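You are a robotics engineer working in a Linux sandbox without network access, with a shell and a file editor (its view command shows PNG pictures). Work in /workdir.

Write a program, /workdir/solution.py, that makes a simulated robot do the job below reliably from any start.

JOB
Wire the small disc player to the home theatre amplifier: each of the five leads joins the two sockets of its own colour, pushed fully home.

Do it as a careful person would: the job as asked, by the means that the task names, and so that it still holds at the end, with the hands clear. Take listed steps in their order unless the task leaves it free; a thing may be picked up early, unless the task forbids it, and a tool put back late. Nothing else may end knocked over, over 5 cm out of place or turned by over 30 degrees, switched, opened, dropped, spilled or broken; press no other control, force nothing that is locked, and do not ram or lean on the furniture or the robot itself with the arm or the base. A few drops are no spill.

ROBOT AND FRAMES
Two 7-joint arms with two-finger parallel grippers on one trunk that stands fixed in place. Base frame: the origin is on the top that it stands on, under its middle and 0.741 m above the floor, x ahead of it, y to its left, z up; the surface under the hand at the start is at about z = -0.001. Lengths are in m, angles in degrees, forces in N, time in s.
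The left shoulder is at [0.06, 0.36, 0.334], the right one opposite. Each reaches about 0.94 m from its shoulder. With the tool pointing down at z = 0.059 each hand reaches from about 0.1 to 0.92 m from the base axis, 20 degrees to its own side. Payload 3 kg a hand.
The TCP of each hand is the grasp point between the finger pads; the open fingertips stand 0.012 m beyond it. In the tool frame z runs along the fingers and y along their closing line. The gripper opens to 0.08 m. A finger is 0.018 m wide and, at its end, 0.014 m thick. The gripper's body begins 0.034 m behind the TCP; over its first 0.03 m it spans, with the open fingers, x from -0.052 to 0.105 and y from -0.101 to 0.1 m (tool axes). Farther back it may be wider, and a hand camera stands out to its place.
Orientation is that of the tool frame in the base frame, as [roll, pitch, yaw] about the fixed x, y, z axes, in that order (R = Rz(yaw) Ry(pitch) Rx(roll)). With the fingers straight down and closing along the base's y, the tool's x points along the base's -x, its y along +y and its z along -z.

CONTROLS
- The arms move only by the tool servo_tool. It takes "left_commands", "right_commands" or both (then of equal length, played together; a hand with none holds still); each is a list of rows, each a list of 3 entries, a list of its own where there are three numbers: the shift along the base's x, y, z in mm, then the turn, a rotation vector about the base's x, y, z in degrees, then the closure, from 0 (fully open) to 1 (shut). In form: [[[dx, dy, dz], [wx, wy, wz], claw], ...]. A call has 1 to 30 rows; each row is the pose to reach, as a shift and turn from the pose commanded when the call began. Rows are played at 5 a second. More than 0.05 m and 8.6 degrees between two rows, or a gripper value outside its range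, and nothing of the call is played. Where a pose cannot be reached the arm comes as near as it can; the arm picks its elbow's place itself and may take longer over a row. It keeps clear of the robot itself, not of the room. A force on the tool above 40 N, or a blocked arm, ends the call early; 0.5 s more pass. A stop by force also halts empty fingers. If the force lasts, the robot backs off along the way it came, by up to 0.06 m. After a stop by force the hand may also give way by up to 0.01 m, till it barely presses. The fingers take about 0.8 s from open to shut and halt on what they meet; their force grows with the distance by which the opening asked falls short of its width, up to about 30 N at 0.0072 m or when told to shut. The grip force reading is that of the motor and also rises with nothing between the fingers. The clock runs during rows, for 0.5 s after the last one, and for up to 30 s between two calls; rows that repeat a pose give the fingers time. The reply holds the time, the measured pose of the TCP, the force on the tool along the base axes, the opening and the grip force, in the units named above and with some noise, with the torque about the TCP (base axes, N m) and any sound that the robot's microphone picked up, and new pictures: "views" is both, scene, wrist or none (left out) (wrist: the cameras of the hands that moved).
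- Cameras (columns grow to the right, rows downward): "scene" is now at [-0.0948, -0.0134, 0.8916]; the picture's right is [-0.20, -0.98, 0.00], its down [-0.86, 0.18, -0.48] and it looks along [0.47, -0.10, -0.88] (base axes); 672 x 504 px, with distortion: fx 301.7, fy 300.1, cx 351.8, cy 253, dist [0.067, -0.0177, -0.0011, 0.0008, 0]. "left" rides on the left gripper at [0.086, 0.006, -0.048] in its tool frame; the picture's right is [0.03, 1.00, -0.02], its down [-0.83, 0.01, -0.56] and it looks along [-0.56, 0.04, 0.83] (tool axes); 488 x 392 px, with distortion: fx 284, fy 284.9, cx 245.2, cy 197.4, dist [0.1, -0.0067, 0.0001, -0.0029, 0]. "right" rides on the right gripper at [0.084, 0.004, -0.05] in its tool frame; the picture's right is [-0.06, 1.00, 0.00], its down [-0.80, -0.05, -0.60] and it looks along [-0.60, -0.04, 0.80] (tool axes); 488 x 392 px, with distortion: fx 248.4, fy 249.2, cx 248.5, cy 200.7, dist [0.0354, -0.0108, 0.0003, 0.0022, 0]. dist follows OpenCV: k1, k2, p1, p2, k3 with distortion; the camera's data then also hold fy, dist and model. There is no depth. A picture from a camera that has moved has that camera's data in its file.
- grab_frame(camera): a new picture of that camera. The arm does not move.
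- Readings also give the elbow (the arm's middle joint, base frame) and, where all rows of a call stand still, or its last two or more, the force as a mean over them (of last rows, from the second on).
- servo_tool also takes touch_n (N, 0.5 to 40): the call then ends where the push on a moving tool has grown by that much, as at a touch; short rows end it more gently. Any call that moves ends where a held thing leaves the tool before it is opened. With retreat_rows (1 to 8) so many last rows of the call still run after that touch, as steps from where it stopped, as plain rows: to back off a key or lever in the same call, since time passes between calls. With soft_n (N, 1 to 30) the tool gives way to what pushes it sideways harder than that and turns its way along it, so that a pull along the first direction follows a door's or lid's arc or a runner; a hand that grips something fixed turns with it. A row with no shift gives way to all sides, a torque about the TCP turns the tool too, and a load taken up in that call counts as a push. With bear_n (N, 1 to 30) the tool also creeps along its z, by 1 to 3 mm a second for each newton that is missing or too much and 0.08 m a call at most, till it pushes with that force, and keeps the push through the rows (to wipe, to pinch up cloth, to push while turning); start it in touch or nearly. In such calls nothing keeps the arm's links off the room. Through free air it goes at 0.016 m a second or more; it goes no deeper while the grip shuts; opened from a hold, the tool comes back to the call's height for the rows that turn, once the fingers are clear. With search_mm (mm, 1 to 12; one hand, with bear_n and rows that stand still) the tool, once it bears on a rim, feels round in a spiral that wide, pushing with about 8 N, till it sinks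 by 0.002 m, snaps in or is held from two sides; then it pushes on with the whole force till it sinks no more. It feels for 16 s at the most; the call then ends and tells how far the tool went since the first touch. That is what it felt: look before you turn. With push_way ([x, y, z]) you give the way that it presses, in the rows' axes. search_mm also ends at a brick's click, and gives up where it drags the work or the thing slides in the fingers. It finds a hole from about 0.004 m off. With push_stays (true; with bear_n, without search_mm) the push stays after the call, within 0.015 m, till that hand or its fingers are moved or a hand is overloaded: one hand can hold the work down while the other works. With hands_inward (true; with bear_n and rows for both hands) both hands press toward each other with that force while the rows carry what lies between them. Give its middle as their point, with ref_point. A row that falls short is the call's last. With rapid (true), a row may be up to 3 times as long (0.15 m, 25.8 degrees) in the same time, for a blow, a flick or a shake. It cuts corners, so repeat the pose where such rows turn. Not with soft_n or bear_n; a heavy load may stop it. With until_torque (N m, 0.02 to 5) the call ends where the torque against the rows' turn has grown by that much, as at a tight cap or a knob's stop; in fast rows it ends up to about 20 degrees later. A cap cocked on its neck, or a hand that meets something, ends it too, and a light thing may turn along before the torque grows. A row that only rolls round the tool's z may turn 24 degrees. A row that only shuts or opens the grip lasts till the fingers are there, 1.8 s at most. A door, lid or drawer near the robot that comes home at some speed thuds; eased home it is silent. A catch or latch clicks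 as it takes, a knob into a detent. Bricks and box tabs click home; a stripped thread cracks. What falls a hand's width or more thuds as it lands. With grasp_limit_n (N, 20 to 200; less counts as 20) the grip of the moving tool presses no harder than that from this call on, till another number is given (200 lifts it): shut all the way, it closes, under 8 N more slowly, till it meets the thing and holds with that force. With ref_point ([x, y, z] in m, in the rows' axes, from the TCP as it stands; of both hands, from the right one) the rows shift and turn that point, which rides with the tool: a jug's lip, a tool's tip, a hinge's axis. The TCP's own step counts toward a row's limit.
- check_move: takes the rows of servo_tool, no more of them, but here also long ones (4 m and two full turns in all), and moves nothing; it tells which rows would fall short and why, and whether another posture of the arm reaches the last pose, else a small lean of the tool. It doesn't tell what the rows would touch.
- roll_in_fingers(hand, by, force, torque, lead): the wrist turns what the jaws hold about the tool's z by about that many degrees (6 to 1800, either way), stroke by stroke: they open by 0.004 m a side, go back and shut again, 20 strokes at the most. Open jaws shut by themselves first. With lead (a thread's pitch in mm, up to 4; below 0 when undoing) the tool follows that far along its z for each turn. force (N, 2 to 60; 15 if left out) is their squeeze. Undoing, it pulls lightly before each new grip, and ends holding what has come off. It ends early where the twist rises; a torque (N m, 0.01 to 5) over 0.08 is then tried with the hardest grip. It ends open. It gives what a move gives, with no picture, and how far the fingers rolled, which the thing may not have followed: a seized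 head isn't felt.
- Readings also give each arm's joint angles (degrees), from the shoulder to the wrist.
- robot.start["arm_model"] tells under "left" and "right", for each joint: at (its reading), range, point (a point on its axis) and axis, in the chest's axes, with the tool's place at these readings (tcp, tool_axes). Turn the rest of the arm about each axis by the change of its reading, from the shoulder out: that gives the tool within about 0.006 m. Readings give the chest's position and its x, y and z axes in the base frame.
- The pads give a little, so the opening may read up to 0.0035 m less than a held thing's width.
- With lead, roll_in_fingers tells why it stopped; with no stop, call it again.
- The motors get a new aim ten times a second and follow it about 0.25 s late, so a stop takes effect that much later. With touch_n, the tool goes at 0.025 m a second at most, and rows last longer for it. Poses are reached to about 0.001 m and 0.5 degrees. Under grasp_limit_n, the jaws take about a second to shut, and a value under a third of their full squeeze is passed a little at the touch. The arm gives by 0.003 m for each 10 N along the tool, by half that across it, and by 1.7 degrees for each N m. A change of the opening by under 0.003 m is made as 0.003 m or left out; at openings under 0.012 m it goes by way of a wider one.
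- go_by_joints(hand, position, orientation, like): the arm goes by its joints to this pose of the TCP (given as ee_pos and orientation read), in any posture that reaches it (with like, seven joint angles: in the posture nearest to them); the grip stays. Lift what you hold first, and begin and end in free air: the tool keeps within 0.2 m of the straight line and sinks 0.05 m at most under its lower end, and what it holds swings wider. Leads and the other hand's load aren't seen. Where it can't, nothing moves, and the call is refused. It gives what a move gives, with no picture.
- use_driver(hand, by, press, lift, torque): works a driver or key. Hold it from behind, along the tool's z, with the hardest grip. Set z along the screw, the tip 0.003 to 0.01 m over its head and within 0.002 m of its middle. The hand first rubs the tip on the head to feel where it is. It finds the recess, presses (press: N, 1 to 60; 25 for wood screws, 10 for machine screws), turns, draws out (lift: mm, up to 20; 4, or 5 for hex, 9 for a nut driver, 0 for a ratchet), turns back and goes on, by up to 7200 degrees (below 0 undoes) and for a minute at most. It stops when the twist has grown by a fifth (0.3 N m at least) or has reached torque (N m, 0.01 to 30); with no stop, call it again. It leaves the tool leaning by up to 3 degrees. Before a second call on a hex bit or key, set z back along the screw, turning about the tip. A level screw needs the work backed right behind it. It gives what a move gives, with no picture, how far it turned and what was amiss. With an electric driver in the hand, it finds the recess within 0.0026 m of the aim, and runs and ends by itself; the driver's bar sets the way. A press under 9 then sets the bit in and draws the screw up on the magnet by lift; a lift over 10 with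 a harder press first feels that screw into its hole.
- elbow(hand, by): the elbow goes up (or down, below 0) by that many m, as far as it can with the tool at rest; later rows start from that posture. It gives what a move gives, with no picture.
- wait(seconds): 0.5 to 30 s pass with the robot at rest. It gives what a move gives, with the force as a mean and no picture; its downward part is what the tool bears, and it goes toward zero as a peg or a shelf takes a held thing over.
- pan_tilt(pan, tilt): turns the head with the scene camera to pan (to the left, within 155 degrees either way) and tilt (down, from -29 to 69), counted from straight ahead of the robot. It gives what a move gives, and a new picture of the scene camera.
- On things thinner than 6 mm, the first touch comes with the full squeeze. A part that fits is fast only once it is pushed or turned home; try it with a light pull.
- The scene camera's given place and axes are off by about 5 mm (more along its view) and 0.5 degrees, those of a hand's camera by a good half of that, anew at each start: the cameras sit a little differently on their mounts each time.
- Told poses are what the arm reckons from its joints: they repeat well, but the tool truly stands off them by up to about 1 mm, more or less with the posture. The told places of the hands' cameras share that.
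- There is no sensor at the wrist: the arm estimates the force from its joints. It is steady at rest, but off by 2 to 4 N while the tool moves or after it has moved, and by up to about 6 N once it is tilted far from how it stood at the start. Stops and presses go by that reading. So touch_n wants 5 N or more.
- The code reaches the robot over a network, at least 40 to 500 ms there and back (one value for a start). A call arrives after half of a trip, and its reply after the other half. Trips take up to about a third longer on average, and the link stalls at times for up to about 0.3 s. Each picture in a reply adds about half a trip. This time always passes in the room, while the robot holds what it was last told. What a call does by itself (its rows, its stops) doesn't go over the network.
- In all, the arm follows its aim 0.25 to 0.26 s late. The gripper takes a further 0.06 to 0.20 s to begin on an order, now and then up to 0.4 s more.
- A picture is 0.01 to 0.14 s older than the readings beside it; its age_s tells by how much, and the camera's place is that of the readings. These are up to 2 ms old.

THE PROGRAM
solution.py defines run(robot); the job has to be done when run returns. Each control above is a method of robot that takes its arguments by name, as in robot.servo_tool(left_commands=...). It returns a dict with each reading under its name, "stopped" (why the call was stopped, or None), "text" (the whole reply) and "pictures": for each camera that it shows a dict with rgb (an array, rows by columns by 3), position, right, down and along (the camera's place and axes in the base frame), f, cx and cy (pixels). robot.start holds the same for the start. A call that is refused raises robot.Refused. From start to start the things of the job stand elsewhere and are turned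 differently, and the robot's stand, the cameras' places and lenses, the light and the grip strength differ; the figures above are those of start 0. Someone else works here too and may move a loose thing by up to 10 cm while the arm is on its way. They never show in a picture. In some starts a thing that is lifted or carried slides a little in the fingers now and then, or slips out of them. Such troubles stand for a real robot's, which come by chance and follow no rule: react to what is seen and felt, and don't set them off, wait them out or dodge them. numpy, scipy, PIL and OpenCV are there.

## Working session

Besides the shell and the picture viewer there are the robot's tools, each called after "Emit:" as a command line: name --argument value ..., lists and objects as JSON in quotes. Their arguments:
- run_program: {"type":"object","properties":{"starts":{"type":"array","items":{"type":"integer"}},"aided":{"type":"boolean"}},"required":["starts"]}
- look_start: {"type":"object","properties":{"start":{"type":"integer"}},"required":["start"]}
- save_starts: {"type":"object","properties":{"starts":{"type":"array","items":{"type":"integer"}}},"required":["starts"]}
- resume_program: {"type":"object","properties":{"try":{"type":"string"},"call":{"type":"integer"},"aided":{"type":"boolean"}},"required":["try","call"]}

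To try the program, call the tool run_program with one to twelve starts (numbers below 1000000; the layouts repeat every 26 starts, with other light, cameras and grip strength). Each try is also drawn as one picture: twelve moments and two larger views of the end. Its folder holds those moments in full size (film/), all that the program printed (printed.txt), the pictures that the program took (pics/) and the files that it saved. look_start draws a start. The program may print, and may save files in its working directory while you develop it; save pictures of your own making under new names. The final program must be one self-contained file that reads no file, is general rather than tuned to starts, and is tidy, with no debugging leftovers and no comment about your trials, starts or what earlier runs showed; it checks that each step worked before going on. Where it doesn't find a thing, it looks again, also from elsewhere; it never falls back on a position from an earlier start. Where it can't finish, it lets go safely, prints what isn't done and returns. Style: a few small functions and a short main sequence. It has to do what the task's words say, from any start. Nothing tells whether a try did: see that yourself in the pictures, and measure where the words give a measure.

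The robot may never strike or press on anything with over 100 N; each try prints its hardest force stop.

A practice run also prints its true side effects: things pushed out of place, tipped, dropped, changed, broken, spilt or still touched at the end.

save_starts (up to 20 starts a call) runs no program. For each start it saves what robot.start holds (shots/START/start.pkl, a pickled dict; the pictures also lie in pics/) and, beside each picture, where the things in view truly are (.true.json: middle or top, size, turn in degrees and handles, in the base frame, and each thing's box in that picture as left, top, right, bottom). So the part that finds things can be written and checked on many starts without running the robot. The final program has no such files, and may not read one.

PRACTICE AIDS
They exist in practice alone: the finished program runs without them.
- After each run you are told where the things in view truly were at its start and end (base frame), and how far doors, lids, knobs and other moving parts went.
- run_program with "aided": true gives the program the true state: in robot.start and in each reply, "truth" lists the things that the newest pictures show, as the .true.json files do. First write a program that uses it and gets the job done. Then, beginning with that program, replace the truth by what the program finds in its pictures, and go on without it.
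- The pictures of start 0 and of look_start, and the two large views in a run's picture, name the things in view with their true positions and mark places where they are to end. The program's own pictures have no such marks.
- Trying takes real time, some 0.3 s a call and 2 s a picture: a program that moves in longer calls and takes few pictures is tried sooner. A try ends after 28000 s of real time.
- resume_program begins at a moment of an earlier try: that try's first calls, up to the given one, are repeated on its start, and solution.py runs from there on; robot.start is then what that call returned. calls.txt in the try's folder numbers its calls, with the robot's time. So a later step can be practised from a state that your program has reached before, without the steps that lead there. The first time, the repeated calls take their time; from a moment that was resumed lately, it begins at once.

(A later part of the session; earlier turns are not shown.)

```bash
cd /workdir/dev && ls && ls ../ && ls ../runs 2>/dev/null | tail -20 && cat sm.sh && cat pu.py
```

```text
base.py
build.sh
cam.py
dbg.py
dbg2.py
ed.py
ft.py
ih.py
lay.py
lg.sh
m.png
m0.png
m1.png
m2.png
mkres.py
mont.py
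pl.py
pu.py
pv.py
res.py
rl.py
sm.sh
sol.py
src
st.py
sv.py
t1.py
t10.py
t11.py
t12.py
t13.py
t14.py
t15.py
t16.py
t17.py
t18.py
t2.py
t3.py
t4.py
t5.py
t6.py
t7.py
t8.py
t9.py
x1.py
x2.py
x3.py
x4.py
x5.py
x6.py
dev
pics
runs
shots
solution.py
start0
018_start11
018_start2
018_start5
018_start9
019_start5
020_start5
021_start5
022_start5
023_start10
023_start11
023_start13
023_start2
023_start20
023_start9
024_start13
024_start16
024_start18
024_start20
024_start21
024_start22
#!/bin/bash
# one line per cycle
for r in "$@"; do echo "== $r"; grep -vE '^#|FIT|Warning|tint =' /workdir/runs/$r/log.txt | python3 -c "
import sys,re,os
skip=os.environ.get('SKIP','zzzz'); n=0
for l in sys.stdin:
    if re.search(skip,l): continue
    l=l.rstrip()
    if '====' in l:
        m=re.match(r'\s*==== (\w+) (\w) (\w)\w+ at d(\S+) s(\S+) h(\S+) q(\S+) slack (\S+) cost (\S+)',l)
        if m: c,p,a,d,s,h,q,sl,co=m.groups(); l='%d %s %s %s d%.0f s%.0f h%s q%.1f%s c%s'%(n,c[:3],p,a,float(d)*100,float(s)*100,h,float(q),' TUG%.0f'%(float(sl)*100) if float(sl) else '',co); n+=1
        print('\n'+l.strip(),end=' |')
    else:
        l=re.sub(r'-?\d+\.\d*(e-?\d+)?',lambda m:('%.1f'%float(m.group(0))) if 'LAY' not in l else '%.2f'%float(m.group(0)),l)
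        if 'LAY' in l: l='LAY'
        for a,b in (('TOUCH ','T'),('AIM ','a'),('GAP ','G'),('DIP ','D'),('SHORT ','S'),(' False',''),(' True','+'),('OUT ','O'),('Looking again:','!!')): l=l.replace(a,b)
        print(' '+re.sub(r'\s+',' ',l).strip(),end='')
print()"; done
# pu.py run:cycle ... : pushes in the hand's frame
import sys,pickle,numpy as np
from sol import *
for arg in sys.argv[1:]:
    run,c=arg.split(':'); L=pickle.load(open(f'../runs/{run}/log.pkl','rb')); n=-1; p0=None; print(arg)
    for k,(name,kw,r,st) in enumerate(L):
        n+=name=='note'
        if n==int(c) and 'push' in st and name=='servo_tool':
            h='left' if 'left_commands' in kw else 'right'; hd=r[h+'_orientation'][2]+180; R=np.array([along(hd),leftward(hd),UP]); p=np.array(r[h+'_ee_pos']); p0=p if p0 is None else p0
            print('  ',k,'boot' if 'push_from_behind' in st else 'body','n%.0f'%kw['touch_n'],np.round(R@(p-p0)*1000,1),'F',np.round(R@r[h+'_wrist_force']),'M',np.round(R@r[h+'_torque'],1),r[h+'_finger_gap'],r.get('heard') or '',(r['stopped'] or '')[8:17], (r['stopped'] or '')[85:190] if k==-1 else '')
```

```bash
cd /workdir/dev && cat src/a_head.py src/c_arm.py src/g_handle.py src/h_main.py
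```

```text
"""Wire the disc player to the amplifier: five leads, each between the two sockets of its colour.

Both boxes are eased back against the rail behind them, so that they bear the push. Then, plug by
plug: look over the bench, move aside any plug that the next lead would cover, pick a plug up,
measure it and its socket in one picture, push it home and check that it sits flush.

Lengths are in m, angles in degrees, forces in N. A heading is a direction on the bench.
"""
import itertools
from dataclasses import dataclass, field

import cv2
import numpy as np
from scipy import ndimage
from scipy.optimize import linear_sum_assignment
from scipy.spatial import cKDTree
from scipy.spatial.transform import Rotation

COLOURS = ("red", "green", "blue", "yellow", "white")
TYPICAL_TINT = np.array([1.0, 0.55, 0.5, 1.1, 0.6])
CABLE_TINT = np.array([0.95, 0.55, 0.47, 0.82, 0.6])
UP = np.array([0.0, 0.0, 1.0])

# A plug, along its axis from the middle of its coloured body.
BODY_HALF, BODY_RADIUS = 0.013, 0.0058
BOOT_END, BOOT_RADIUS = -0.022, 0.0034
PIN_END = 0.026
CABLE_RADIUS, CABLE_LENGTH = 0.0018, 0.47
AXIS_HEIGHT, FLUSH = 0.0053, 0.003
# A plug whose cable holds its tail up sits off its usual place in the fingers, by this times the sine of its dip.
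DIP_SHIFT = np.array([-0.014, 0.0, BODY_HALF])

# A box, roughly; the spacing and height of its sockets are measured.
SOCKET_PITCH, HEIGHT_PER_PITCH, DISC_PER_PITCH = 0.038, 1.052, 0.277
SOCKET_HEIGHT = HEIGHT_PER_PITCH * SOCKET_PITCH
BOX_HALF_WIDTH, BOX_DEPTH, BOX_HEIGHT = 0.135, 0.19, 0.10

# The robot. Leaning ahead keeps the hand's body off the boxes and its camera off the bench.
SHOULDER, WRIST_MIDDLE, WIDE_OPEN = np.array([0.06, 0.36, 0.334]), -45.0, 0.08
LEAN, TRAVEL_HEIGHT, CARRY_HEIGHT, GRIP_BACK = 14.0, 0.125, 0.115, 0.0045
PROBES = 0.0017 * np.array([(0, 0), (0, 1), (0, -1), (1, 0), (-1, 0), (0, 2), (1, 1), (-1, 1)])
MOST_STEPS = 45


class Setback(Exception):
    """A step did not work out; the hand is made free and the bench is looked at anew."""


# ---------------------------------------------------------------- geometry

def along(heading):
    angle = np.radians(heading)
    return np.stack([np.cos(angle), np.sin(angle), np.zeros_like(angle)], axis=-1)


def leftward(heading):
    return along(heading + 90.0)


def heading_of(vector):
    return np.degrees(np.arctan2(vector[..., 1], vector[..., 0]))


def wrapped(angle):
    return (angle + 180.0) % 360.0 - 180.0


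def length(vector):
    return np.linalg.norm(vector, axis=-1)


def lattice(*axes):
    """All combinations of the given values, one per row."""
    return np.array(list(itertools.product(*axes)), dtype=float)


def arc(first, last, count):
    """Points on an upright unit circle as (ahead, left, up), counted from its left over its top."""
    return np.roll(along(np.linspace(first, last, count)), 1, axis=-1)


def placed(points, origin, heading):
    """Points given as (ahead, left, up) from one or many places and headings, in the base frame."""
    heading = np.asarray(heading, dtype=float)[..., None]
    return (np.asarray(origin)[..., None, :] + points[..., :1] * along(heading)
            + points[..., 1:2] * leftward(heading) + points[..., 2:] * UP)


def tool_rotation(heading, lean):
    """Fingers down, leaning ahead by `lean`, with the hand's camera behind them."""
    return Rotation.from_euler("yz", [180.0 - lean, heading], degrees=True)


def climb(score, guesses, steps, halvings=5):
    """The parameters with the highest score near the best of the guesses, and that score."""
    guesses = np.atleast_2d(guesses)
    best = guesses[np.argmax(score(guesses))]
    moves = lattice(*[(0, -step, step) if step else (0,) for step in steps])
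    for _ in range(12 * halvings):
        scores = score(best + moves)
        best = best + moves[np.argmax(scores)]
        if np.argmax(scores) == 0:
            moves, halvings = moves / 2, halvings - 1
            if halvings == 0:
                break
    return best, float(scores.max())


# ---------------------------------------------------------------- pictures

class View:
    """A picture and the place it was taken from."""

    def __init__(self, picture, correction=0.0):
        self.origin = np.asarray(picture["position"]) + correction
        self.axes = np.array([picture["right"], picture["down"], picture["along"]]).T
        self.focal = picture["f"], picture.get("fy", picture["f"])
        self.centre = picture["cx"], picture["cy"]
        self.distortion = picture.get("dist", np.zeros(5))
        self.rgb = cv2.GaussianBlur(np.asarray(picture["rgb"], dtype=np.float32), (0, 0), 0.6)

    def pixels(self, points):
        local = ((points - self.origin) @ self.axes).astype(np.float32)
        depth = np.maximum(local[..., 2], 1e-3)
        x, y = np.clip(local[..., 0] / depth, -1.6, 1.6), np.clip(local[..., 1] / depth, -1.3, 1.3)
        k1, k2, p1, p2, k3 = map(float, self.distortion)
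        r2 = x * x + y * y
        gain = 1 + r2 * (k1 + r2 * (k2 + r2 * k3))
        column = self.focal[0] * (x * gain + 2 * p1 * x * y + p2 * (r2 + 2 * x * x)) + self.centre[0]
        row = self.focal[1] * (y * gain + 2 * p2 * x * y + p1 * (r2 + 2 * y * y)) + self.centre[1]
        return column, row

    def colour(self, points):
        """The colour seen toward each point; not a number where it is out of the picture."""
        column, row = (np.float32(part).reshape(-1, points.shape[-2]) for part in self.pixels(points))
        seen = cv2.remap(self.rgb, column, row, cv2.INTER_LINEAR, borderValue=(np.nan,) * 3)
        return seen.reshape(points.shape)

    def brightness(self, points):
        return self.colour(points).max(axis=-1)

    def blank(self, corners):
        """Strike out the part of the picture that a convex body covers."""
        outline = cv2.convexHull(np.stack(self.pixels(corners), axis=-1).astype(np.int32))
        cv2.fillConvexPoly(self.rgb, outline, (np.nan,) * 3)


def tints(rgb):
    """How red, green, blue, yellow and white each colour is, on a logarithmic scale."""
    r, g, b = np.moveaxis(np.log(rgb + 10.0), -1, 0)
    return np.stack([r - np.maximum(g, b), g - np.maximum(r, b), b - np.maximum(r, g),
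                     np.minimum(r, g) - b, np.minimum(np.minimum(r, g), b)], axis=-1)


def hue(rgb):
    """The index in COLOURS that each colour is most like; all greys count as white."""
    strengths = tints(np.nan_to_num(rgb)) / TYPICAL_TINT
    strengths[..., 4] = 0.4
    return np.argmax(strengths, axis=-1)


def contrast(bright, dark):
    """A score for each stretch of an edge, in which no single strong stretch prevails."""
    step = np.nan_to_num(bright - dark) / 40.0
    return np.sign(step) * np.log1p(np.abs(step))


def camera_offset(view, arm):
    """How far the camera sits from its told place (tool axes), by the black pads on the white fingers."""
    position, rotation, half = arm.position, arm.rotation, arm.gap / 2
    side = [(0.009, half + 0.0100, z, 0, 1, 0) for z in np.linspace(-0.005, 0.009, 10)]
    top = [(x, half + 0.0088, -0.0055, 0, 0, -1) for x in np.linspace(-0.005, 0.008, 10)]
    outline = np.array(side + top)
    outline = np.vstack([outline, outline * (1, -1, 1, 1, -1, 1)])
    edge, outward = position + rotation.apply(outline[:, :3]), rotation.apply(outline[:, 3:])

    def score(offsets, reach):
        points = edge - rotation.apply(offsets)[:, None]
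        return contrast(view.brightness(points + reach * outward),
                        view.brightness(points - reach * outward)).mean(axis=1)

    span = np.linspace(-0.0075, 0.0075, 11)
    offset, _ = climb(lambda o: score(o, 0.0015), lattice(span, span, span), [0.001] * 3, 2)
    return climb(lambda o: score(o, 0.0004), offset + lattice(*[span / 5] * 3), [0.0003] * 3, 4)[0]



# ---------------------------------------------------------------- arms

class Arm:
    """One arm and its newest readings. Poses are a position, a heading and a lean."""

    def __init__(self, robot, side):
        self.robot, self.side, self.sign = robot, side, 1 if side == "left" else -1
        self.shoulder = SHOULDER * (1, self.sign, 1)
        self.opening, self.parked = WIDE_OPEN, False
        self.read(robot.start)
        self.camera_offset = camera_offset(View(robot.start["pictures"][side]), self)

    def read(self, reply):
        self.position, self.force, self.elbow, self.gap = (
            np.array(reply[f"{self.side}_{name}"]) for name in ("ee_pos", "wrist_force", "elbow", "finger_gap"))
        self.rotation = Rotation.from_euler("xyz", reply[f"{self.side}_orientation"], degrees=True)
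        _, across, fingers = self.rotation.as_matrix().T
        self.heading = self.unwound(self.position, heading_of(across) - 90.0)
        self.lean = np.degrees(np.arctan2(fingers @ along(self.heading), -fingers[2]))
        return reply

    @property
    def holding(self):
        return self.opening == 0 and self.gap > 0.0008

    def wrist_turn(self, position, heading):
        """Roughly the angle of the last joint, within half a turn of the middle of its range."""
        turn = self.sign * (heading - heading_of(position - self.shoulder))
        return wrapped(turn - WRIST_MIDDLE) + WRIST_MIDDLE

    def unwound(self, position, heading):
        return heading_of(position - self.shoulder) + self.sign * self.wrist_turn(position, heading)

    def strain(self, position, heading):
        """How awkward a pose near the bench is for this arm; above 1 it is out of reach."""
        radius = length((position - 0.05 * along(heading) - self.shoulder)[..., :2])
        return np.maximum(np.abs(radius - 0.53) / 0.24, np.abs(self.wrist_turn(position, heading) - WRIST_MIDDLE) / 155)

    def move(self, position=None, heading=None, lean=None, opening=None, step=0.04, hold=0, **guards):
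        """Go straight to a pose; what is left out stays as it is. Gives the last reply."""
        self.opening, self.parked = self.opening if opening is None else opening, False
        turning = heading is not None
        goal = np.array([*(self.position if position is None else position), self.heading, self.lean])
        if turning:
            goal[3:] = self.unwound(goal[:3], heading), lean
        while True:
            here = np.array([*self.position, self.heading, self.lean])
            count = int(np.ceil(max(length((goal - here)[:3]) / step, length((goal - here)[3:]) / 7.0, 0.5)))
            rows = [[(1000 * (pose[:3] - self.position)).tolist(),
                     (turning * (tool_rotation(*pose[3:]) * self.rotation.inv()).as_rotvec(degrees=True)).tolist(),
                     1 - self.opening / WIDE_OPEN] for pose in np.linspace(here, goal, count + 1)[1:25]]
            commands = {f"{self.side}_commands": rows + rows[-1:] * hold}
            reply = self.read(self.robot.servo_tool(**commands, **guards))
            if reply["stopped"] or count == len(rows):
                return reply

    def reach(self, position, heading, lean, **options):
        """A move through free air, which has to arrive."""
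        if self.move(position, heading, lean, **options)["stopped"] or length(position - self.position) > 0.012:
            raise Setback(f"the {self.side} hand did not get where it was sent")
        if abs((self.elbow - self.shoulder) @ leftward(heading_of(position - self.shoulder))) > 0.07:
            self.read(self.robot.elbow(hand=self.side, by=0.2))

    def press(self, direction, distance, force, step=0.001):
        """Creep on till something pushes back with that force. Gives the replies."""
        start, replies = self.position, []
        for _ in range(8):
            left, spare = distance - (self.position - start) @ direction, force + min(self.force @ direction, 0.0)
            if replies and (replies[-1]["stopped"] or left < 0.002 or spare < 4):
                break
            goal = self.position + min(left, 23.5 * step) * direction
            replies.append(self.move(goal, step=step, touch_n=max(spare, 5.0)))
        return replies

    def swing(self, position, heading, lean):
        """A long way through free air, ending with the elbow up."""
        like = [-self.sign * heading_of(position - self.shoulder), 0, 0, 130, 0, 50, self.wrist_turn(position, heading)]
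        orientation = tool_rotation(heading, lean).as_euler("xyz", degrees=True)
        self.parked = False
        try:
            reply = self.robot.go_by_joints(hand=self.side, position=position.tolist(),
                                            orientation=orientation.tolist(), like=np.array(like).tolist())
        except self.robot.Refused:
            return self.reach(position, heading, lean)
        if self.read(reply)["stopped"]:
            raise Setback(f"the {self.side} arm was stopped on its way")

    def park(self, toward):
        """Hold the hand level: above the other arm's wrist, below any shelf."""
        bearing = heading_of(toward - self.shoulder)
        if not self.parked:
            self.swing(self.shoulder + 0.53 * along(bearing) + 0.25 * UP, bearing, 75.0)
        self.parked = True

    def look(self, past_fingers=True):
        """A picture taken at rest; as a rule with the fingers struck out."""
        self.move()
        picture = self.robot.grab_frame(camera=self.side)["pictures"][self.side]
        view = View(picture, self.rotation.apply(self.camera_offset))
        finger = lattice([-0.012, 0.012], [self.gap / 2 - 0.002, self.gap / 2 + 0.017], [-0.034, 0.014])
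        finger[2::4, 1] += 0.017
        for side in (-1, 1) * past_fingers:
            view.blank(self.position + self.rotation.apply(finger * (1, side, 1)))
        return view


# ---------------------------------------------------------------- handling a lead

def find_boot(view, middle, heading, poses):
    """Which pose (ahead, left, up, dip) off a place a plug seen from behind has; None if it does not show."""
    middles, reach = placed(poses[:, :3], middle, heading), 0.005 * length(middle - view.origin)
    axes = placed(along(-poses[:, 3])[:, [0, 2, 1]], np.zeros(3), heading)

    def fall(ahead, radius):
        rings = (placed((radius + out) * arc(15, 165, 9), middles + ahead * axes, heading) for out in (-reach, reach))
        return contrast(*map(view.brightness, rings)).mean(axis=1)

    scores = (fall(BOOT_END, CABLE_RADIUS) - fall(-BODY_HALF, BOOT_RADIUS)) / 2
    find_boot.score = scores.max()
    return poses[np.argmax(scores)] if scores.max() > 0.42 else None


def seat_in_fingers(arm, colour):
    """The lean that makes the held plug level, and where its middle then lies from the grasp point."""
    usual = np.array([GRIP_BACK, 0, AXIS_HEIGHT - tip_drop(LEAN)])
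    poses = lattice([0], np.linspace(-0.0015, 0.0015, 11), [0], np.arange(-14, 60, 0.5))
    poses[:, :3] += np.outer(np.sin(np.radians(poses[:, 3])), DIP_SHIFT)
    pose = find_boot(arm.look(past_fingers=False), placed(usual[None], arm.position, arm.heading)[0], arm.heading, poses)
    if pose is None or not -4 < pose[3] < 16:
        raise Setback(f"the {colour} plug sits askew in the fingers")
    pose = pose * (1, 0, 1, 1) * (pose[3] > 0)
    return LEAN + pose[3], Rotation.from_euler("y", -pose[3], degrees=True).apply(usual + pose[:3])


def aim_at_plug(bench, view, plug):
    """The spot and heading for the fingers, from a close view of the plug."""
    sightings = chart_of(bench, view, plug.middle, 0.06).plugs(plug.colour)
    seen = distinct([near for near in sightings if length(near.middle - plug.middle) < 0.016
                     and abs((near.middle - plug.middle) @ leftward(plug.heading)) < 0.008], 1)
    if not seen:
        raise Setback(f"the {plug.colour} plug is not where it was seen")
    middle, heading = seen[0].middle, seen[0].heading
    pose = find_boot(view, middle, heading, lattice(np.linspace(-0.005, 0.003, 33), [-0.0007, 0, 0.0007], [0], [0]))
    return middle + ((-0.001 if pose is None else pose[0]) - GRIP_BACK) * along(heading), heading


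def aim_at_cable(bench, view, plug, grip):
    """The spot and heading for the fingers, from a close view of the cable."""
    offsets = chart_of(bench, view, grip.spot, 0.06).cables()[plug.colour] - grip.spot
    aside = offsets[(np.abs(offsets @ along(grip.heading)) < 0.007) & (length(offsets) < 0.02)] @ leftward(grip.heading)
    if len(aside) < 2:
        raise Setback(f"the {plug.colour} cable is not where it was seen")
    print('   AIM', aside[np.abs(aside - min(aside, key=abs)) < 0.006].mean() * 1000)
    return grip.spot + aside[np.abs(aside - min(aside, key=abs)) < 0.006].mean() * leftward(grip.heading), grip.heading


def pick_up(bench, plug, grip):
    """Feel for the top on both sides of the plug or its cable, close the fingers and lift a little."""
    arm = bench.take_arm(grip.arm)
    arm.move(opening=grip.opening)
    arm.swing(bench.above(grip.spot, TRAVEL_HEIGHT), grip.heading, grip.lean)
    spot, heading = aim_at_cable(bench, arm.look(), plug, grip) if grip.slack else aim_at_plug(bench, arm.look(), plug)
    arm.reach(bench.above(spot, 0.09), heading, grip.lean, step=0.02)
    arm.reach(bench.above(spot, tip_drop(grip.lean) + 0.015), heading, grip.lean, touch_n=10)
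    arm.press(-UP, 0.022, 6.0)
    felt = arm.position[2] - tip_drop(grip.lean)
    print('   TOUCH', (felt - bench.top) * 1000)
    if felt > bench.top + (0.0065 if grip.slack else 0.0028):
        raise Setback(f"something lies beside the {plug.colour} lead")
    arm.move(opening=0.0)
    print('   GAP', arm.gap * 1000)
    if not arm.holding or not (arm.gap < 0.0045 if grip.slack else 0.0085 < arm.gap < 0.0115):
        arm.move(opening=grip.opening)
        raise Setback(f"the {plug.colour} lead is not alone in the fingers")
    arm.reach(bench.above(spot, 0.04), heading, grip.lean, step=0.008)
    if grip.slack:
        held = arm.position + arm.rotation.apply(lattice([0.012, 0.013, 0.014], [-0.0007, 0, 0.0007], [0.01]))
        if COLOURS[hue(np.median(arm.look(past_fingers=False).colour(held), axis=0))] != plug.colour:
            arm.move(opening=grip.opening)
            raise Setback(f"the fingers took another cable than the {plug.colour} one")
    else:
        bench.top = felt


def lay_down(bench, plug, panel, grip):
    """Lower what is held while drawing back, so that a dangling plug comes to lie ahead of the fingers.

    A lead that pulls taut on the way is put back where it was taken.
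    """
    arm, low = grip.arm, tip_drop(grip.lean) + 0.012
    spot, heading = free_place(bench, plug, panel, grip)
    print('   LAY', spot, heading)
    crest = spot + 0.6 * min(grip.slack, 0.13) * along(heading)
    way = [(bench.above(arm.position, CARRY_HEIGHT), arm.heading),
           (bench.above(crest, max(lift_allowed(bench, plug, grip, crest), CARRY_HEIGHT)), heading),
           (bench.above(spot, low), heading)]
    if any(arm.move(*pose, grip.lean, touch_n=8)["stopped"] for pose in way):
        print('   TAUT')
        spot, heading = grip.spot, grip.heading
        for height in (0.07, low):
            arm.move(bench.above(spot, height), heading, grip.lean, touch_n=15)
    arm.press(-UP, 0.012, 6.0)
    if not grip.slack:
        flatten(bench, arm, spot - 0.035 * along(heading), heading)


def flatten(bench, arm, spot, heading):
    """Let go of a plug that was laid down, and press the cable behind it flat with the shut fingers."""
    arm.move(opening=0.018)
    arm.move(bench.above(arm.position, 0.06), step=0.02)
    arm.move(bench.above(spot, 0.07), heading, 0.0, opening=0.001, hold=4)
    arm.press(-UP, 0.056, 6.0, step=0.002)


def let_go(bench, arm):
    """Open the fingers a little, rise clear of the cables, then open them wide."""
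    if arm.opening == 0:
        arm.move(opening=max(arm.gap + 0.008, 0.013))
    if arm.opening < WIDE_OPEN:
        arm.move(bench.above(arm.position - 0.012 * along(arm.heading), TRAVEL_HEIGHT), step=0.02)
        arm.move(opening=WIDE_OPEN)


def refind_panel(panel, view):
    """Follow a box that has shifted. Tells whether it is still about where it was."""
    before = panel.middle
    if not (fit_panel(panel, [view], 0.024) or fit_panel(panel, [view], 0.11)):
        raise Setback("a row of sockets does not show where it should")
    return length(panel.middle - before) < 0.012


def push(arm, panel, distance, force):
    """Push toward the box. Tells whether the plug was heard to snap in, and whether the force was reached."""
    replies = arm.press(along(panel.heading), distance, force)
    return any("snap" in (reply.get("heard") or "") for reply in replies), bool(replies[-1]["stopped"])


def insert(bench, arm, panel, colour):
    """Guide the held plug's pin into its socket, probing around it if need be. Tells whether it snapped in."""
    def place(short, left=0.0, up=0.0):
        socket = bench.above(panel.socket(colour), HEIGHT_PER_PITCH * panel.pitch)
        return placed((-BODY_HALF - short, left, up) - hold[None], socket, panel.heading)[0]

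    def entered():
        print('   SHORT', (place(0) - arm.position) @ along(panel.heading) * 1000, snapped)
        return (place(0) - arm.position) @ along(panel.heading) < PIN_END - BODY_HALF - 0.003

    arm.reach(bench.above(arm.position, CARRY_HEIGHT), arm.heading, LEAN, step=0.012)
    for left, up in PROBES:
        for _ in range(2):
            before = bench.above(panel.socket(colour) - 0.0835 * along(panel.heading), CARRY_HEIGHT - 0.005)
            arm.reach(before, panel.heading, LEAN, step=0.02)
            if refind_panel(panel, arm.look()):
                break
        lean, hold = seat_in_fingers(arm, colour)
        for short in (0.03, 0.025, 0.021, 0.018):
            arm.reach(place(short, left, up), panel.heading, lean, step=0.02)
        snapped, _ = push(arm, panel, 0.03, 9.0)
        if entered():
            fit_panel(panel, [arm.look()], 0.016, shift_only=True)
        if snapped or entered():
            return push(arm, panel, 0.014, 22.0)[0] or snapped
        arm.reach(place(0.03, left, up), panel.heading, lean, step=0.005)
    raise Setback(f"the {colour} plug does not find its socket")


def protrusion(view, panel, colour):
    """How far the plug in a socket stands out from home; None if there is no plug."""
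    shift = find_boot(view, panel.socket(colour) - BODY_HALF * along(panel.heading), panel.heading,
                      lattice(np.linspace(-0.012, 0.003, 61), np.linspace(-0.004, 0.004, 17), [0], [0]))
    return None if shift is None else -shift[0]


def face_panel(bench, arm, panel, place):
    arm.reach(bench.above(place - 0.06 * along(panel.heading), TRAVEL_HEIGHT), panel.heading, 0.0)
    view = arm.look()
    refind_panel(panel, view)
    return view


def push_from_behind(bench, arm, panel, colour, out, snapped):
    """Take a plug by its boot, so that the fingers bear on its body, and push harder till it has snapped in."""
    behind = panel.socket(colour) - (np.clip(out, 0, 0.005) + 0.0405) * along(panel.heading)
    arm.reach(bench.above(behind, 0.08), panel.heading, LEAN + 2, opening=0.018, hold=2)
    arm.reach(bench.above(behind, HEIGHT_PER_PITCH * panel.pitch + 0.003), panel.heading, LEAN + 2, touch_n=10)
    arm.move(opening=0.0)
    if not arm.holding:
        panel.filled.discard(colour)
        raise Setback(f"the fingers feel no plug in the {colour} socket")
    for force in (22.0, 29.0, 35.0):
        heard, pressed = push(arm, panel, 0.022, force)
        if snapped or heard or not (pressed and arm.holding):
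            break
    print('   BOOT', force, 's' * heard + 'p' * pressed, arm.gap * 1000)
    return snapped or heard, bool(pressed and arm.holding)


def push_home(bench, arm, panel, colour, snapped):
    """Push a plug till it is seen to sit flush after a snap or the full push, following the box if that gives way."""
    pressed = False
    panel.home.discard(colour)
    for _ in range(8):
        panel.filled.add(colour)
        out = protrusion(face_panel(bench, arm, panel, (panel.middle + panel.socket(colour)) / 2), panel, colour)
        if out is None:
            panel.filled.discard(colour)
            raise Setback(f"the {colour} plug is not in its socket")
        if (snapped or pressed) and out < (FLUSH if snapped and pressed else FLUSH / 2):
            return panel.home.add(colour)
        try:
            snapped, pressed = push_from_behind(bench, arm, panel, colour, out, snapped)
        finally:
            let_go(bench, arm)
    raise Setback(f"the {colour} plug does not go home")


def deal_with(bench, plug, panel, grip):
    """Plug one end in or, where it cannot be taken well enough for that, lay it somewhere better."""
    bench.tried[plug.colour].append(grip.spot)
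    try:
        pick_up(bench, plug, grip)
        if not grip.slack:
            snapped = insert(bench, grip.arm, panel, plug.colour)
            let_go(bench, grip.arm)
            push_home(bench, grip.arm, panel, plug.colour, snapped)
            bench.tried[plug.colour].clear()
    finally:
        if grip.arm.holding:
            lay_down(bench, plug, panel, grip)
        let_go(bench, grip.arm)


def inspect(bench):
    """Look at all plugs once more, and push those that stand out."""
    for panel in bench.panels:
        before = bench.above(panel.middle - 0.06 * along(panel.heading), TRAVEL_HEIGHT)
        raise_hands(bench)
        arm = bench.take_arm(min(bench.arms, key=lambda arm: arm.strain(before, panel.heading)))
        arm.swing(before, panel.heading, 0.0)
        view = face_panel(bench, arm, panel, panel.middle)
        for colour, out in [(colour, protrusion(view, panel, colour)) for colour in COLOURS]:
            if colour in panel.filled if out is None else out > FLUSH or colour not in panel.home:
                push_home(bench, arm, panel, colour, colour in panel.home)


# ---------------------------------------------------------------- the job

def wire(bench):
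    """Take one step after another, each after a fresh look, till all plugs are seen to be home."""
    inspections = 0
    for _ in range(MOST_STEPS):
        try:
            survey(bench)
            step = next_step(bench)
            if step:
                deal_with(bench, *step)
                continue
            inspections += 1
            inspect(bench)
            if not bench.undone():
                return
        except Setback as setback:
            print(f"Looking again: {setback}.")
        if inspections == 4:
            return


def run(robot):
    bench = Bench(robot)
    try:
        find_boxes(bench)
        raise_hands(bench)
        measure_boxes(bench)
        wire(bench)
        raise_hands(bench)
    except Setback as setback:
        print(f"Stopping: {setback}.")
    undone = bench.undone()
    print(f"Leads that are not done: {', '.join(undone)}." if undone else "All ten plugs are home.")
```

```bash
cd /workdir/dev && ./sm.sh 024_start13 024_start16 | cut -c1-420
```

```text
== 024_start13

0 yel A r d5 s3 h40 q1.3 TUG7 c3.0 | a-0.9 T0.9 G2.2 LAY
1 yel A r d13 s-4 h25 q1.4 c0.7 | O2.0 q107 T0.7 G10.2 D0.0 q136 S5.8 S6.3 O1.0 q123
2 yel P r d10 s2 h25 q1.4 c0.5 | O2.0 q114 T0.0 G10.2 D1.0 q124 S7.0 S7.9 O6.8 q112 BOOT 35.0 p 5.8 O7.2 q114 BOOT 35.0 p 5.8 O7.2 q118 BOOT 35.0 p 5.8 O7.5 q109 BOOT 35.0 p 5.8 O7.5 q113 BOOT 35.0 p 5.8 O7.5 q116 BOOT 35.0 p 5.8 O7.2 q112 BOOT 35.0 p 5.8 O7.8 q109 BOOT 35.0 p 5.8 !! the yellow plug does not go home.
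3 whi P r d7 s17 h4 q1.6 c0.6 | O3.0 q117 T0.1 G10.2 D0.0 q126 S2.7 S3.2 O5.0 q130 BOOT 22.0 sp 5.8 O0.8 q129
4 whi A l d5 s8 h-28 q1.6 TUG4 c2.8 | a-1.5 T0.2 G2.2 LAY
5 whi A l d15 s8 h-58 q1.6 c0.8 | O2.8 q112 T0.3 G10.2 D0.5 q114 S7.2 S6.9 O0.8 q121
6 red P r d4 s-7 h14 q1.3 TUG7 c3.1 | a-0.1 T-0.4 G2.2 LAY
7 red P l d16 s10 h90 q1.2 TUG17 c5.5 | a1.2 T3.1 G1.6 !! the fingers took another cable than the red one.
8 red P r d16 s9 h102 q1.4 c5.6 | O0.3 q76 T2.8 G10.2 D-2.0 q95 S4.8 S5.2 O3.2 q98 BOOT 22.0 sp 5.8 O0.5 q92
9 red A l d6 s-15 h-48 q0.0 TUG10 c4.1 | a1.7 T0.3 G0.0 !! the red lead is not alone in the fingers.
10 red A l d4 s-16 h-46 q1.3 TUG11 c9.4 | a5.0 T0.4 G2.6 LAY
11 red A l d19 s-3 h-49 q1.2 TUG9 c4.8 | a-0.5 T-3.0 G2.2 LAY
12 red A l d25 s-3 h-74 q1.3 c0.7 | O1.3 q93 T-3.1 G10.2 D4.0 q82 S9.4 S8.7 O2.3 q100 BOOT 22.0 p 5.8 O1.7 q96
13 blu P l d18 s-9 h-105 q1.0 TUG17 c4.0 | a-0.1 T0.3 G2.2 LAY
14 blu P l d16 s-7 h-92 q1.2 c0.6 | O0.5 q85 T0.0 G10.2 D-2.0 q83 S3.8 S3.6 O3.8 q80 BOOT 22.0 sp 5.8 O0.5 q74
15 blu A l d25 s-12 h-109 q1.3 c0.7 | O1.7 q73 T0.2 G10.2 D0.5 q65 S7.0 S5.8 O6.0 q76 BOOT 29.0 sp 5.8 O2.3 q73
16 gre A r d11 s21 h45 q1.2 c0.6 | O2.8 q54 T-0.4 G10.2 D0.0 q67 S6.5 S6.5 O1.0 q74
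17 gre P r d13 s12 h67 q0.0 TUG12 c3.3 | a-2.5 T0.1 G1.9 LAY
18 gre P r d20 s8 h85 q1.4 c0.6 | O2.3 q50 T0.3 G10.2 D0.5 q82 S6.3 S6.2 O1.0 q69
==== inspect | O0.8 q98 O0.8 q74 O0.5 q76 O8.0 q106 O0.5 q134 O8.0 q105 BOOT 35.0 p 5.8 O7.8 q104 BOOT 35.0 p 5.8 O8.0 q105 BOOT 35.0 p 5.8 O8.0 q100 BOOT 35.0 p 5.8 O7.8 q104 BOOT 35.0 p 5.8 O8.2 q105 BOOT 35.0 p 5.8 O8.0 q107 BOOT 35.0 p 5.8 O8.5 q108 BOOT 35.0 p 5.8 !! the yellow plug does not go home.
==== inspect | O1.0 q96 O0.5 q73 O0.5 q73 O8.0 q105 O1.0 q133 O8.0 q104 BOOT 35.0 p 5.8 O8.2 q103 BOOT 35.0 p 5.8 O8.2 q109 BOOT 35.0 p 5.8 O8.5 q109 BOOT 35.0 p 5.8 O8.5 q115 BOOT 35.0 p 5.8 O8.5 q108 BOOT 35.0 p 5.8 O8.5 q105 BOOT 35.0 p 5.8 O8.8 q112 BOOT 35.0 p 5.8 !! the yellow plug does not go home.
==== inspect | O1.0 q98 O1.0 q77 O0.8 q78 O8.5 q106 O1.0 q134 O8.5 q108 BOOT 35.0 p 5.8 O8.8 q105 BOOT 35.0 p 5.8 O8.8 q105 BOOT 35.0 p 5.8 O8.8 q106 BOOT 35.0 p 5.8 O9.0 q98 BOOT 35.0 p 5.8 O9.0 q96 BOOT 35.0 p 5.8 O9.0 q104 BOOT 35.0 p 5.8 O9.5 q102 BOOT 35.0 p 5.8 !! the yellow plug does not go home.
==== inspect | O1.0 q93 O0.8 q69 O0.5 q74 O8.8 q104 O1.2 q132 O8.8 q110 BOOT 35.0 p 5.8 O9.0 q102 BOOT 35.0 p 5.8 O9.0 q103 BOOT 35.0 p 5.8 O9.3 q102 BOOT 35.0 p 5.8 O9.0 q107 BOOT 35.0 p 5.8 O9.3 q92 BOOT 35.0 p 5.8 O8.8 q103 BOOT 35.0 p 5.8 O9.3 q104 BOOT 35.0 p 5.8 !! the yellow plug does not go home. Leads that are not done: yellow.
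== 024_start16

0 whi A r d13 s3 h2 q1.6 c0.6 | O2.5 q119 T0.2 G9.9 D0.0 q136 S1.7 S1.6 O-0.0 q115
1 whi P r d11 s13 h68 q1.6 TUG11 c3.3 | a-3.7 T0.1 G1.6 LAY
2 whi P r d20 s10 h92 q1.5 c0.7 | O3.3 q107 T0.2 G10.1 D0.5 q138 S4.4 S3.9 O4.5 q128 BOOT 22.0 sp 5.5 O0.3 q138
3 gre A r d18 s16 h7 q1.3 c0.6 | O2.5 q80 T-0.3 G9.9 D0.0 q81 S3.8 S4.5 O0.5 q74
4 gre P r d13 s14 h82 q1.2 TUG14 c3.5 | a-2.7 T0.3 G1.6 LAY
5 gre P r d11 s-3 h65 q1.3 c0.7 | O1.5 q60 T0.1 G9.9 D2.5 q86 S3.6 S4.5 O0.3 q79
6 yel P l d11 s-9 h12 q1.2 TUG10 c3.2 | a3.1 T0.1 G2.3 LAY
7 yel P r d17 s1 h36 q1.3 c0.7 | O2.0 q106 T0.0 G9.9 D-1.0 q134 S7.8 S11.3 D-0.5 q127 S0.8 S6.6 O5.8 q124 BOOT 22.0 5.3 O6.0 q118 BOOT 22.0 5.3 O6.0 q117 BOOT 35.0 p 5.5 O6.8 q117 BOOT 35.0 p 5.3 O7.0 q114 BOOT 35.0 p 5.3 O7.5 q118 BOOT 35.0 p 5.3 O7.2 q119 BOOT 35.0 p 5.3 O7.5 q120 BOOT 35.0 p 5.5 !! the yellow plug does not go home.
8 yel A l d14 s-9 h-15 q1.1 TUG6 c3.8 | a2.2 T-0.1 G2.1 LAY
9 yel A l d20 s-4 h-56 q1.3 c0.7 | O1.7 q117 T0.0 G9.9 D0.0 q117 S6.8 S6.8 O-0.0 q111
10 red P l d8 s-11 h-12 q0.9 TUG12 c3.5 | a2.3 T0.0 G1.6 LAY
11 red P r d14 s16 h-6 q1.3 c0.6 | O2.0 q89 T-0.1 G9.9 D-1.0 q111 S2.7 S3.3 O0.5 q97
12 red A l d18 s-7 h-72 q1.2 TUG10 c3.0 | a2.5 T0.2 G1.6 LAY
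13 red A l d26 s-2 h-106 q1.4 c0.7 | O2.5 q82 T0.1 G9.9 D0.0 q95 S6.4 S6.4 O1.0 q96
14 blu P r d13 s-23 h15 q1.1 c0.9 | O1.5 q69 T-0.2 G9.9 D0.0 q100 S4.7 S5.1 O0.8 q78
15 blu A r d13 s-15 h-54 q1.1 c0.7 | O0.5 q79 T0.5 G9.9 D1.0 q66 S8.9 S8.9 O1.0 q86
==== inspect | O-0.0 q102 O-0.0 q83 O-0.3 q82 O6.5 q121 O0.3 q139 O7.5 q118 BOOT 35.0 p 5.5 O7.8 q119 BOOT 35.0 p 5.3 O8.0 q119 BOOT 35.0 p 5.5 O7.8 q115 BOOT 35.0 p 5.5 O8.0 q118 BOOT 35.0 p 5.5 O8.0 q112 BOOT 35.0 p 5.5 O8.0 q117 BOOT 35.0 p 5.5 O8.0 q112 BOOT 35.0 p 5.5 !! the yellow plug does not go home.
==== inspect | O0.3 q105 O0.3 q78 O0.3 q81 O8.2 q122 O0.3 q146 O8.2 q120 BOOT 35.0 p 5.5 O8.0 q115 BOOT 35.0 p 5.5 O8.5 q118 BOOT 35.0 p 5.5 O8.5 q124 BOOT 35.0 p 5.5 O8.5 q125 BOOT 35.0 p 5.5 O8.2 q119 BOOT 35.0 p 5.5 O8.5 q114 BOOT 35.0 p 5.5 O8.8 q118 BOOT 35.0 p 5.5 !! the yellow plug does not go home.
==== inspect | O0.3 q102 O-0.0 q78 O-0.5 q82 O7.5 q116 O0.8 q136 O8.8 q120 BOOT 35.0 p 5.5 O8.5 q124 BOOT 35.0 p 5.5 O8.8 q114 BOOT 35.0 p 5.5 O8.8 q121 BOOT 35.0 p 5.5 O9.0 q118 BOOT 35.0 p 5.3 O8.5 q124 BOOT 35.0 p 5.5 O9.0 q125 BOOT 35.0 p 5.3 O8.8 q117 BOOT 35.0 p 5.5 !! the yellow plug does not go home.
==== inspect | O0.3 q101 O0.3 q76 O0.5 q78 O9.0 q114 O-0.0 q137 O8.8 q118 BOOT 35.0 p 5.5 O9.0 q110 BOOT 35.0 p 5.5 O9.0 q125 BOOT 35.0 p 5.5 O9.0 q117 BOOT 35.0 p 5.5 O8.8 q122 BOOT 35.0 p 5.5 O8.8 q117 BOOT 35.0 p 5.5 O8.2 q118 BOOT 35.0 p 5.7 O8.2 q120 BOOT 35.0 p 5.5 !! the yellow plug does not go home. Leads that are not done: yellow.
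```

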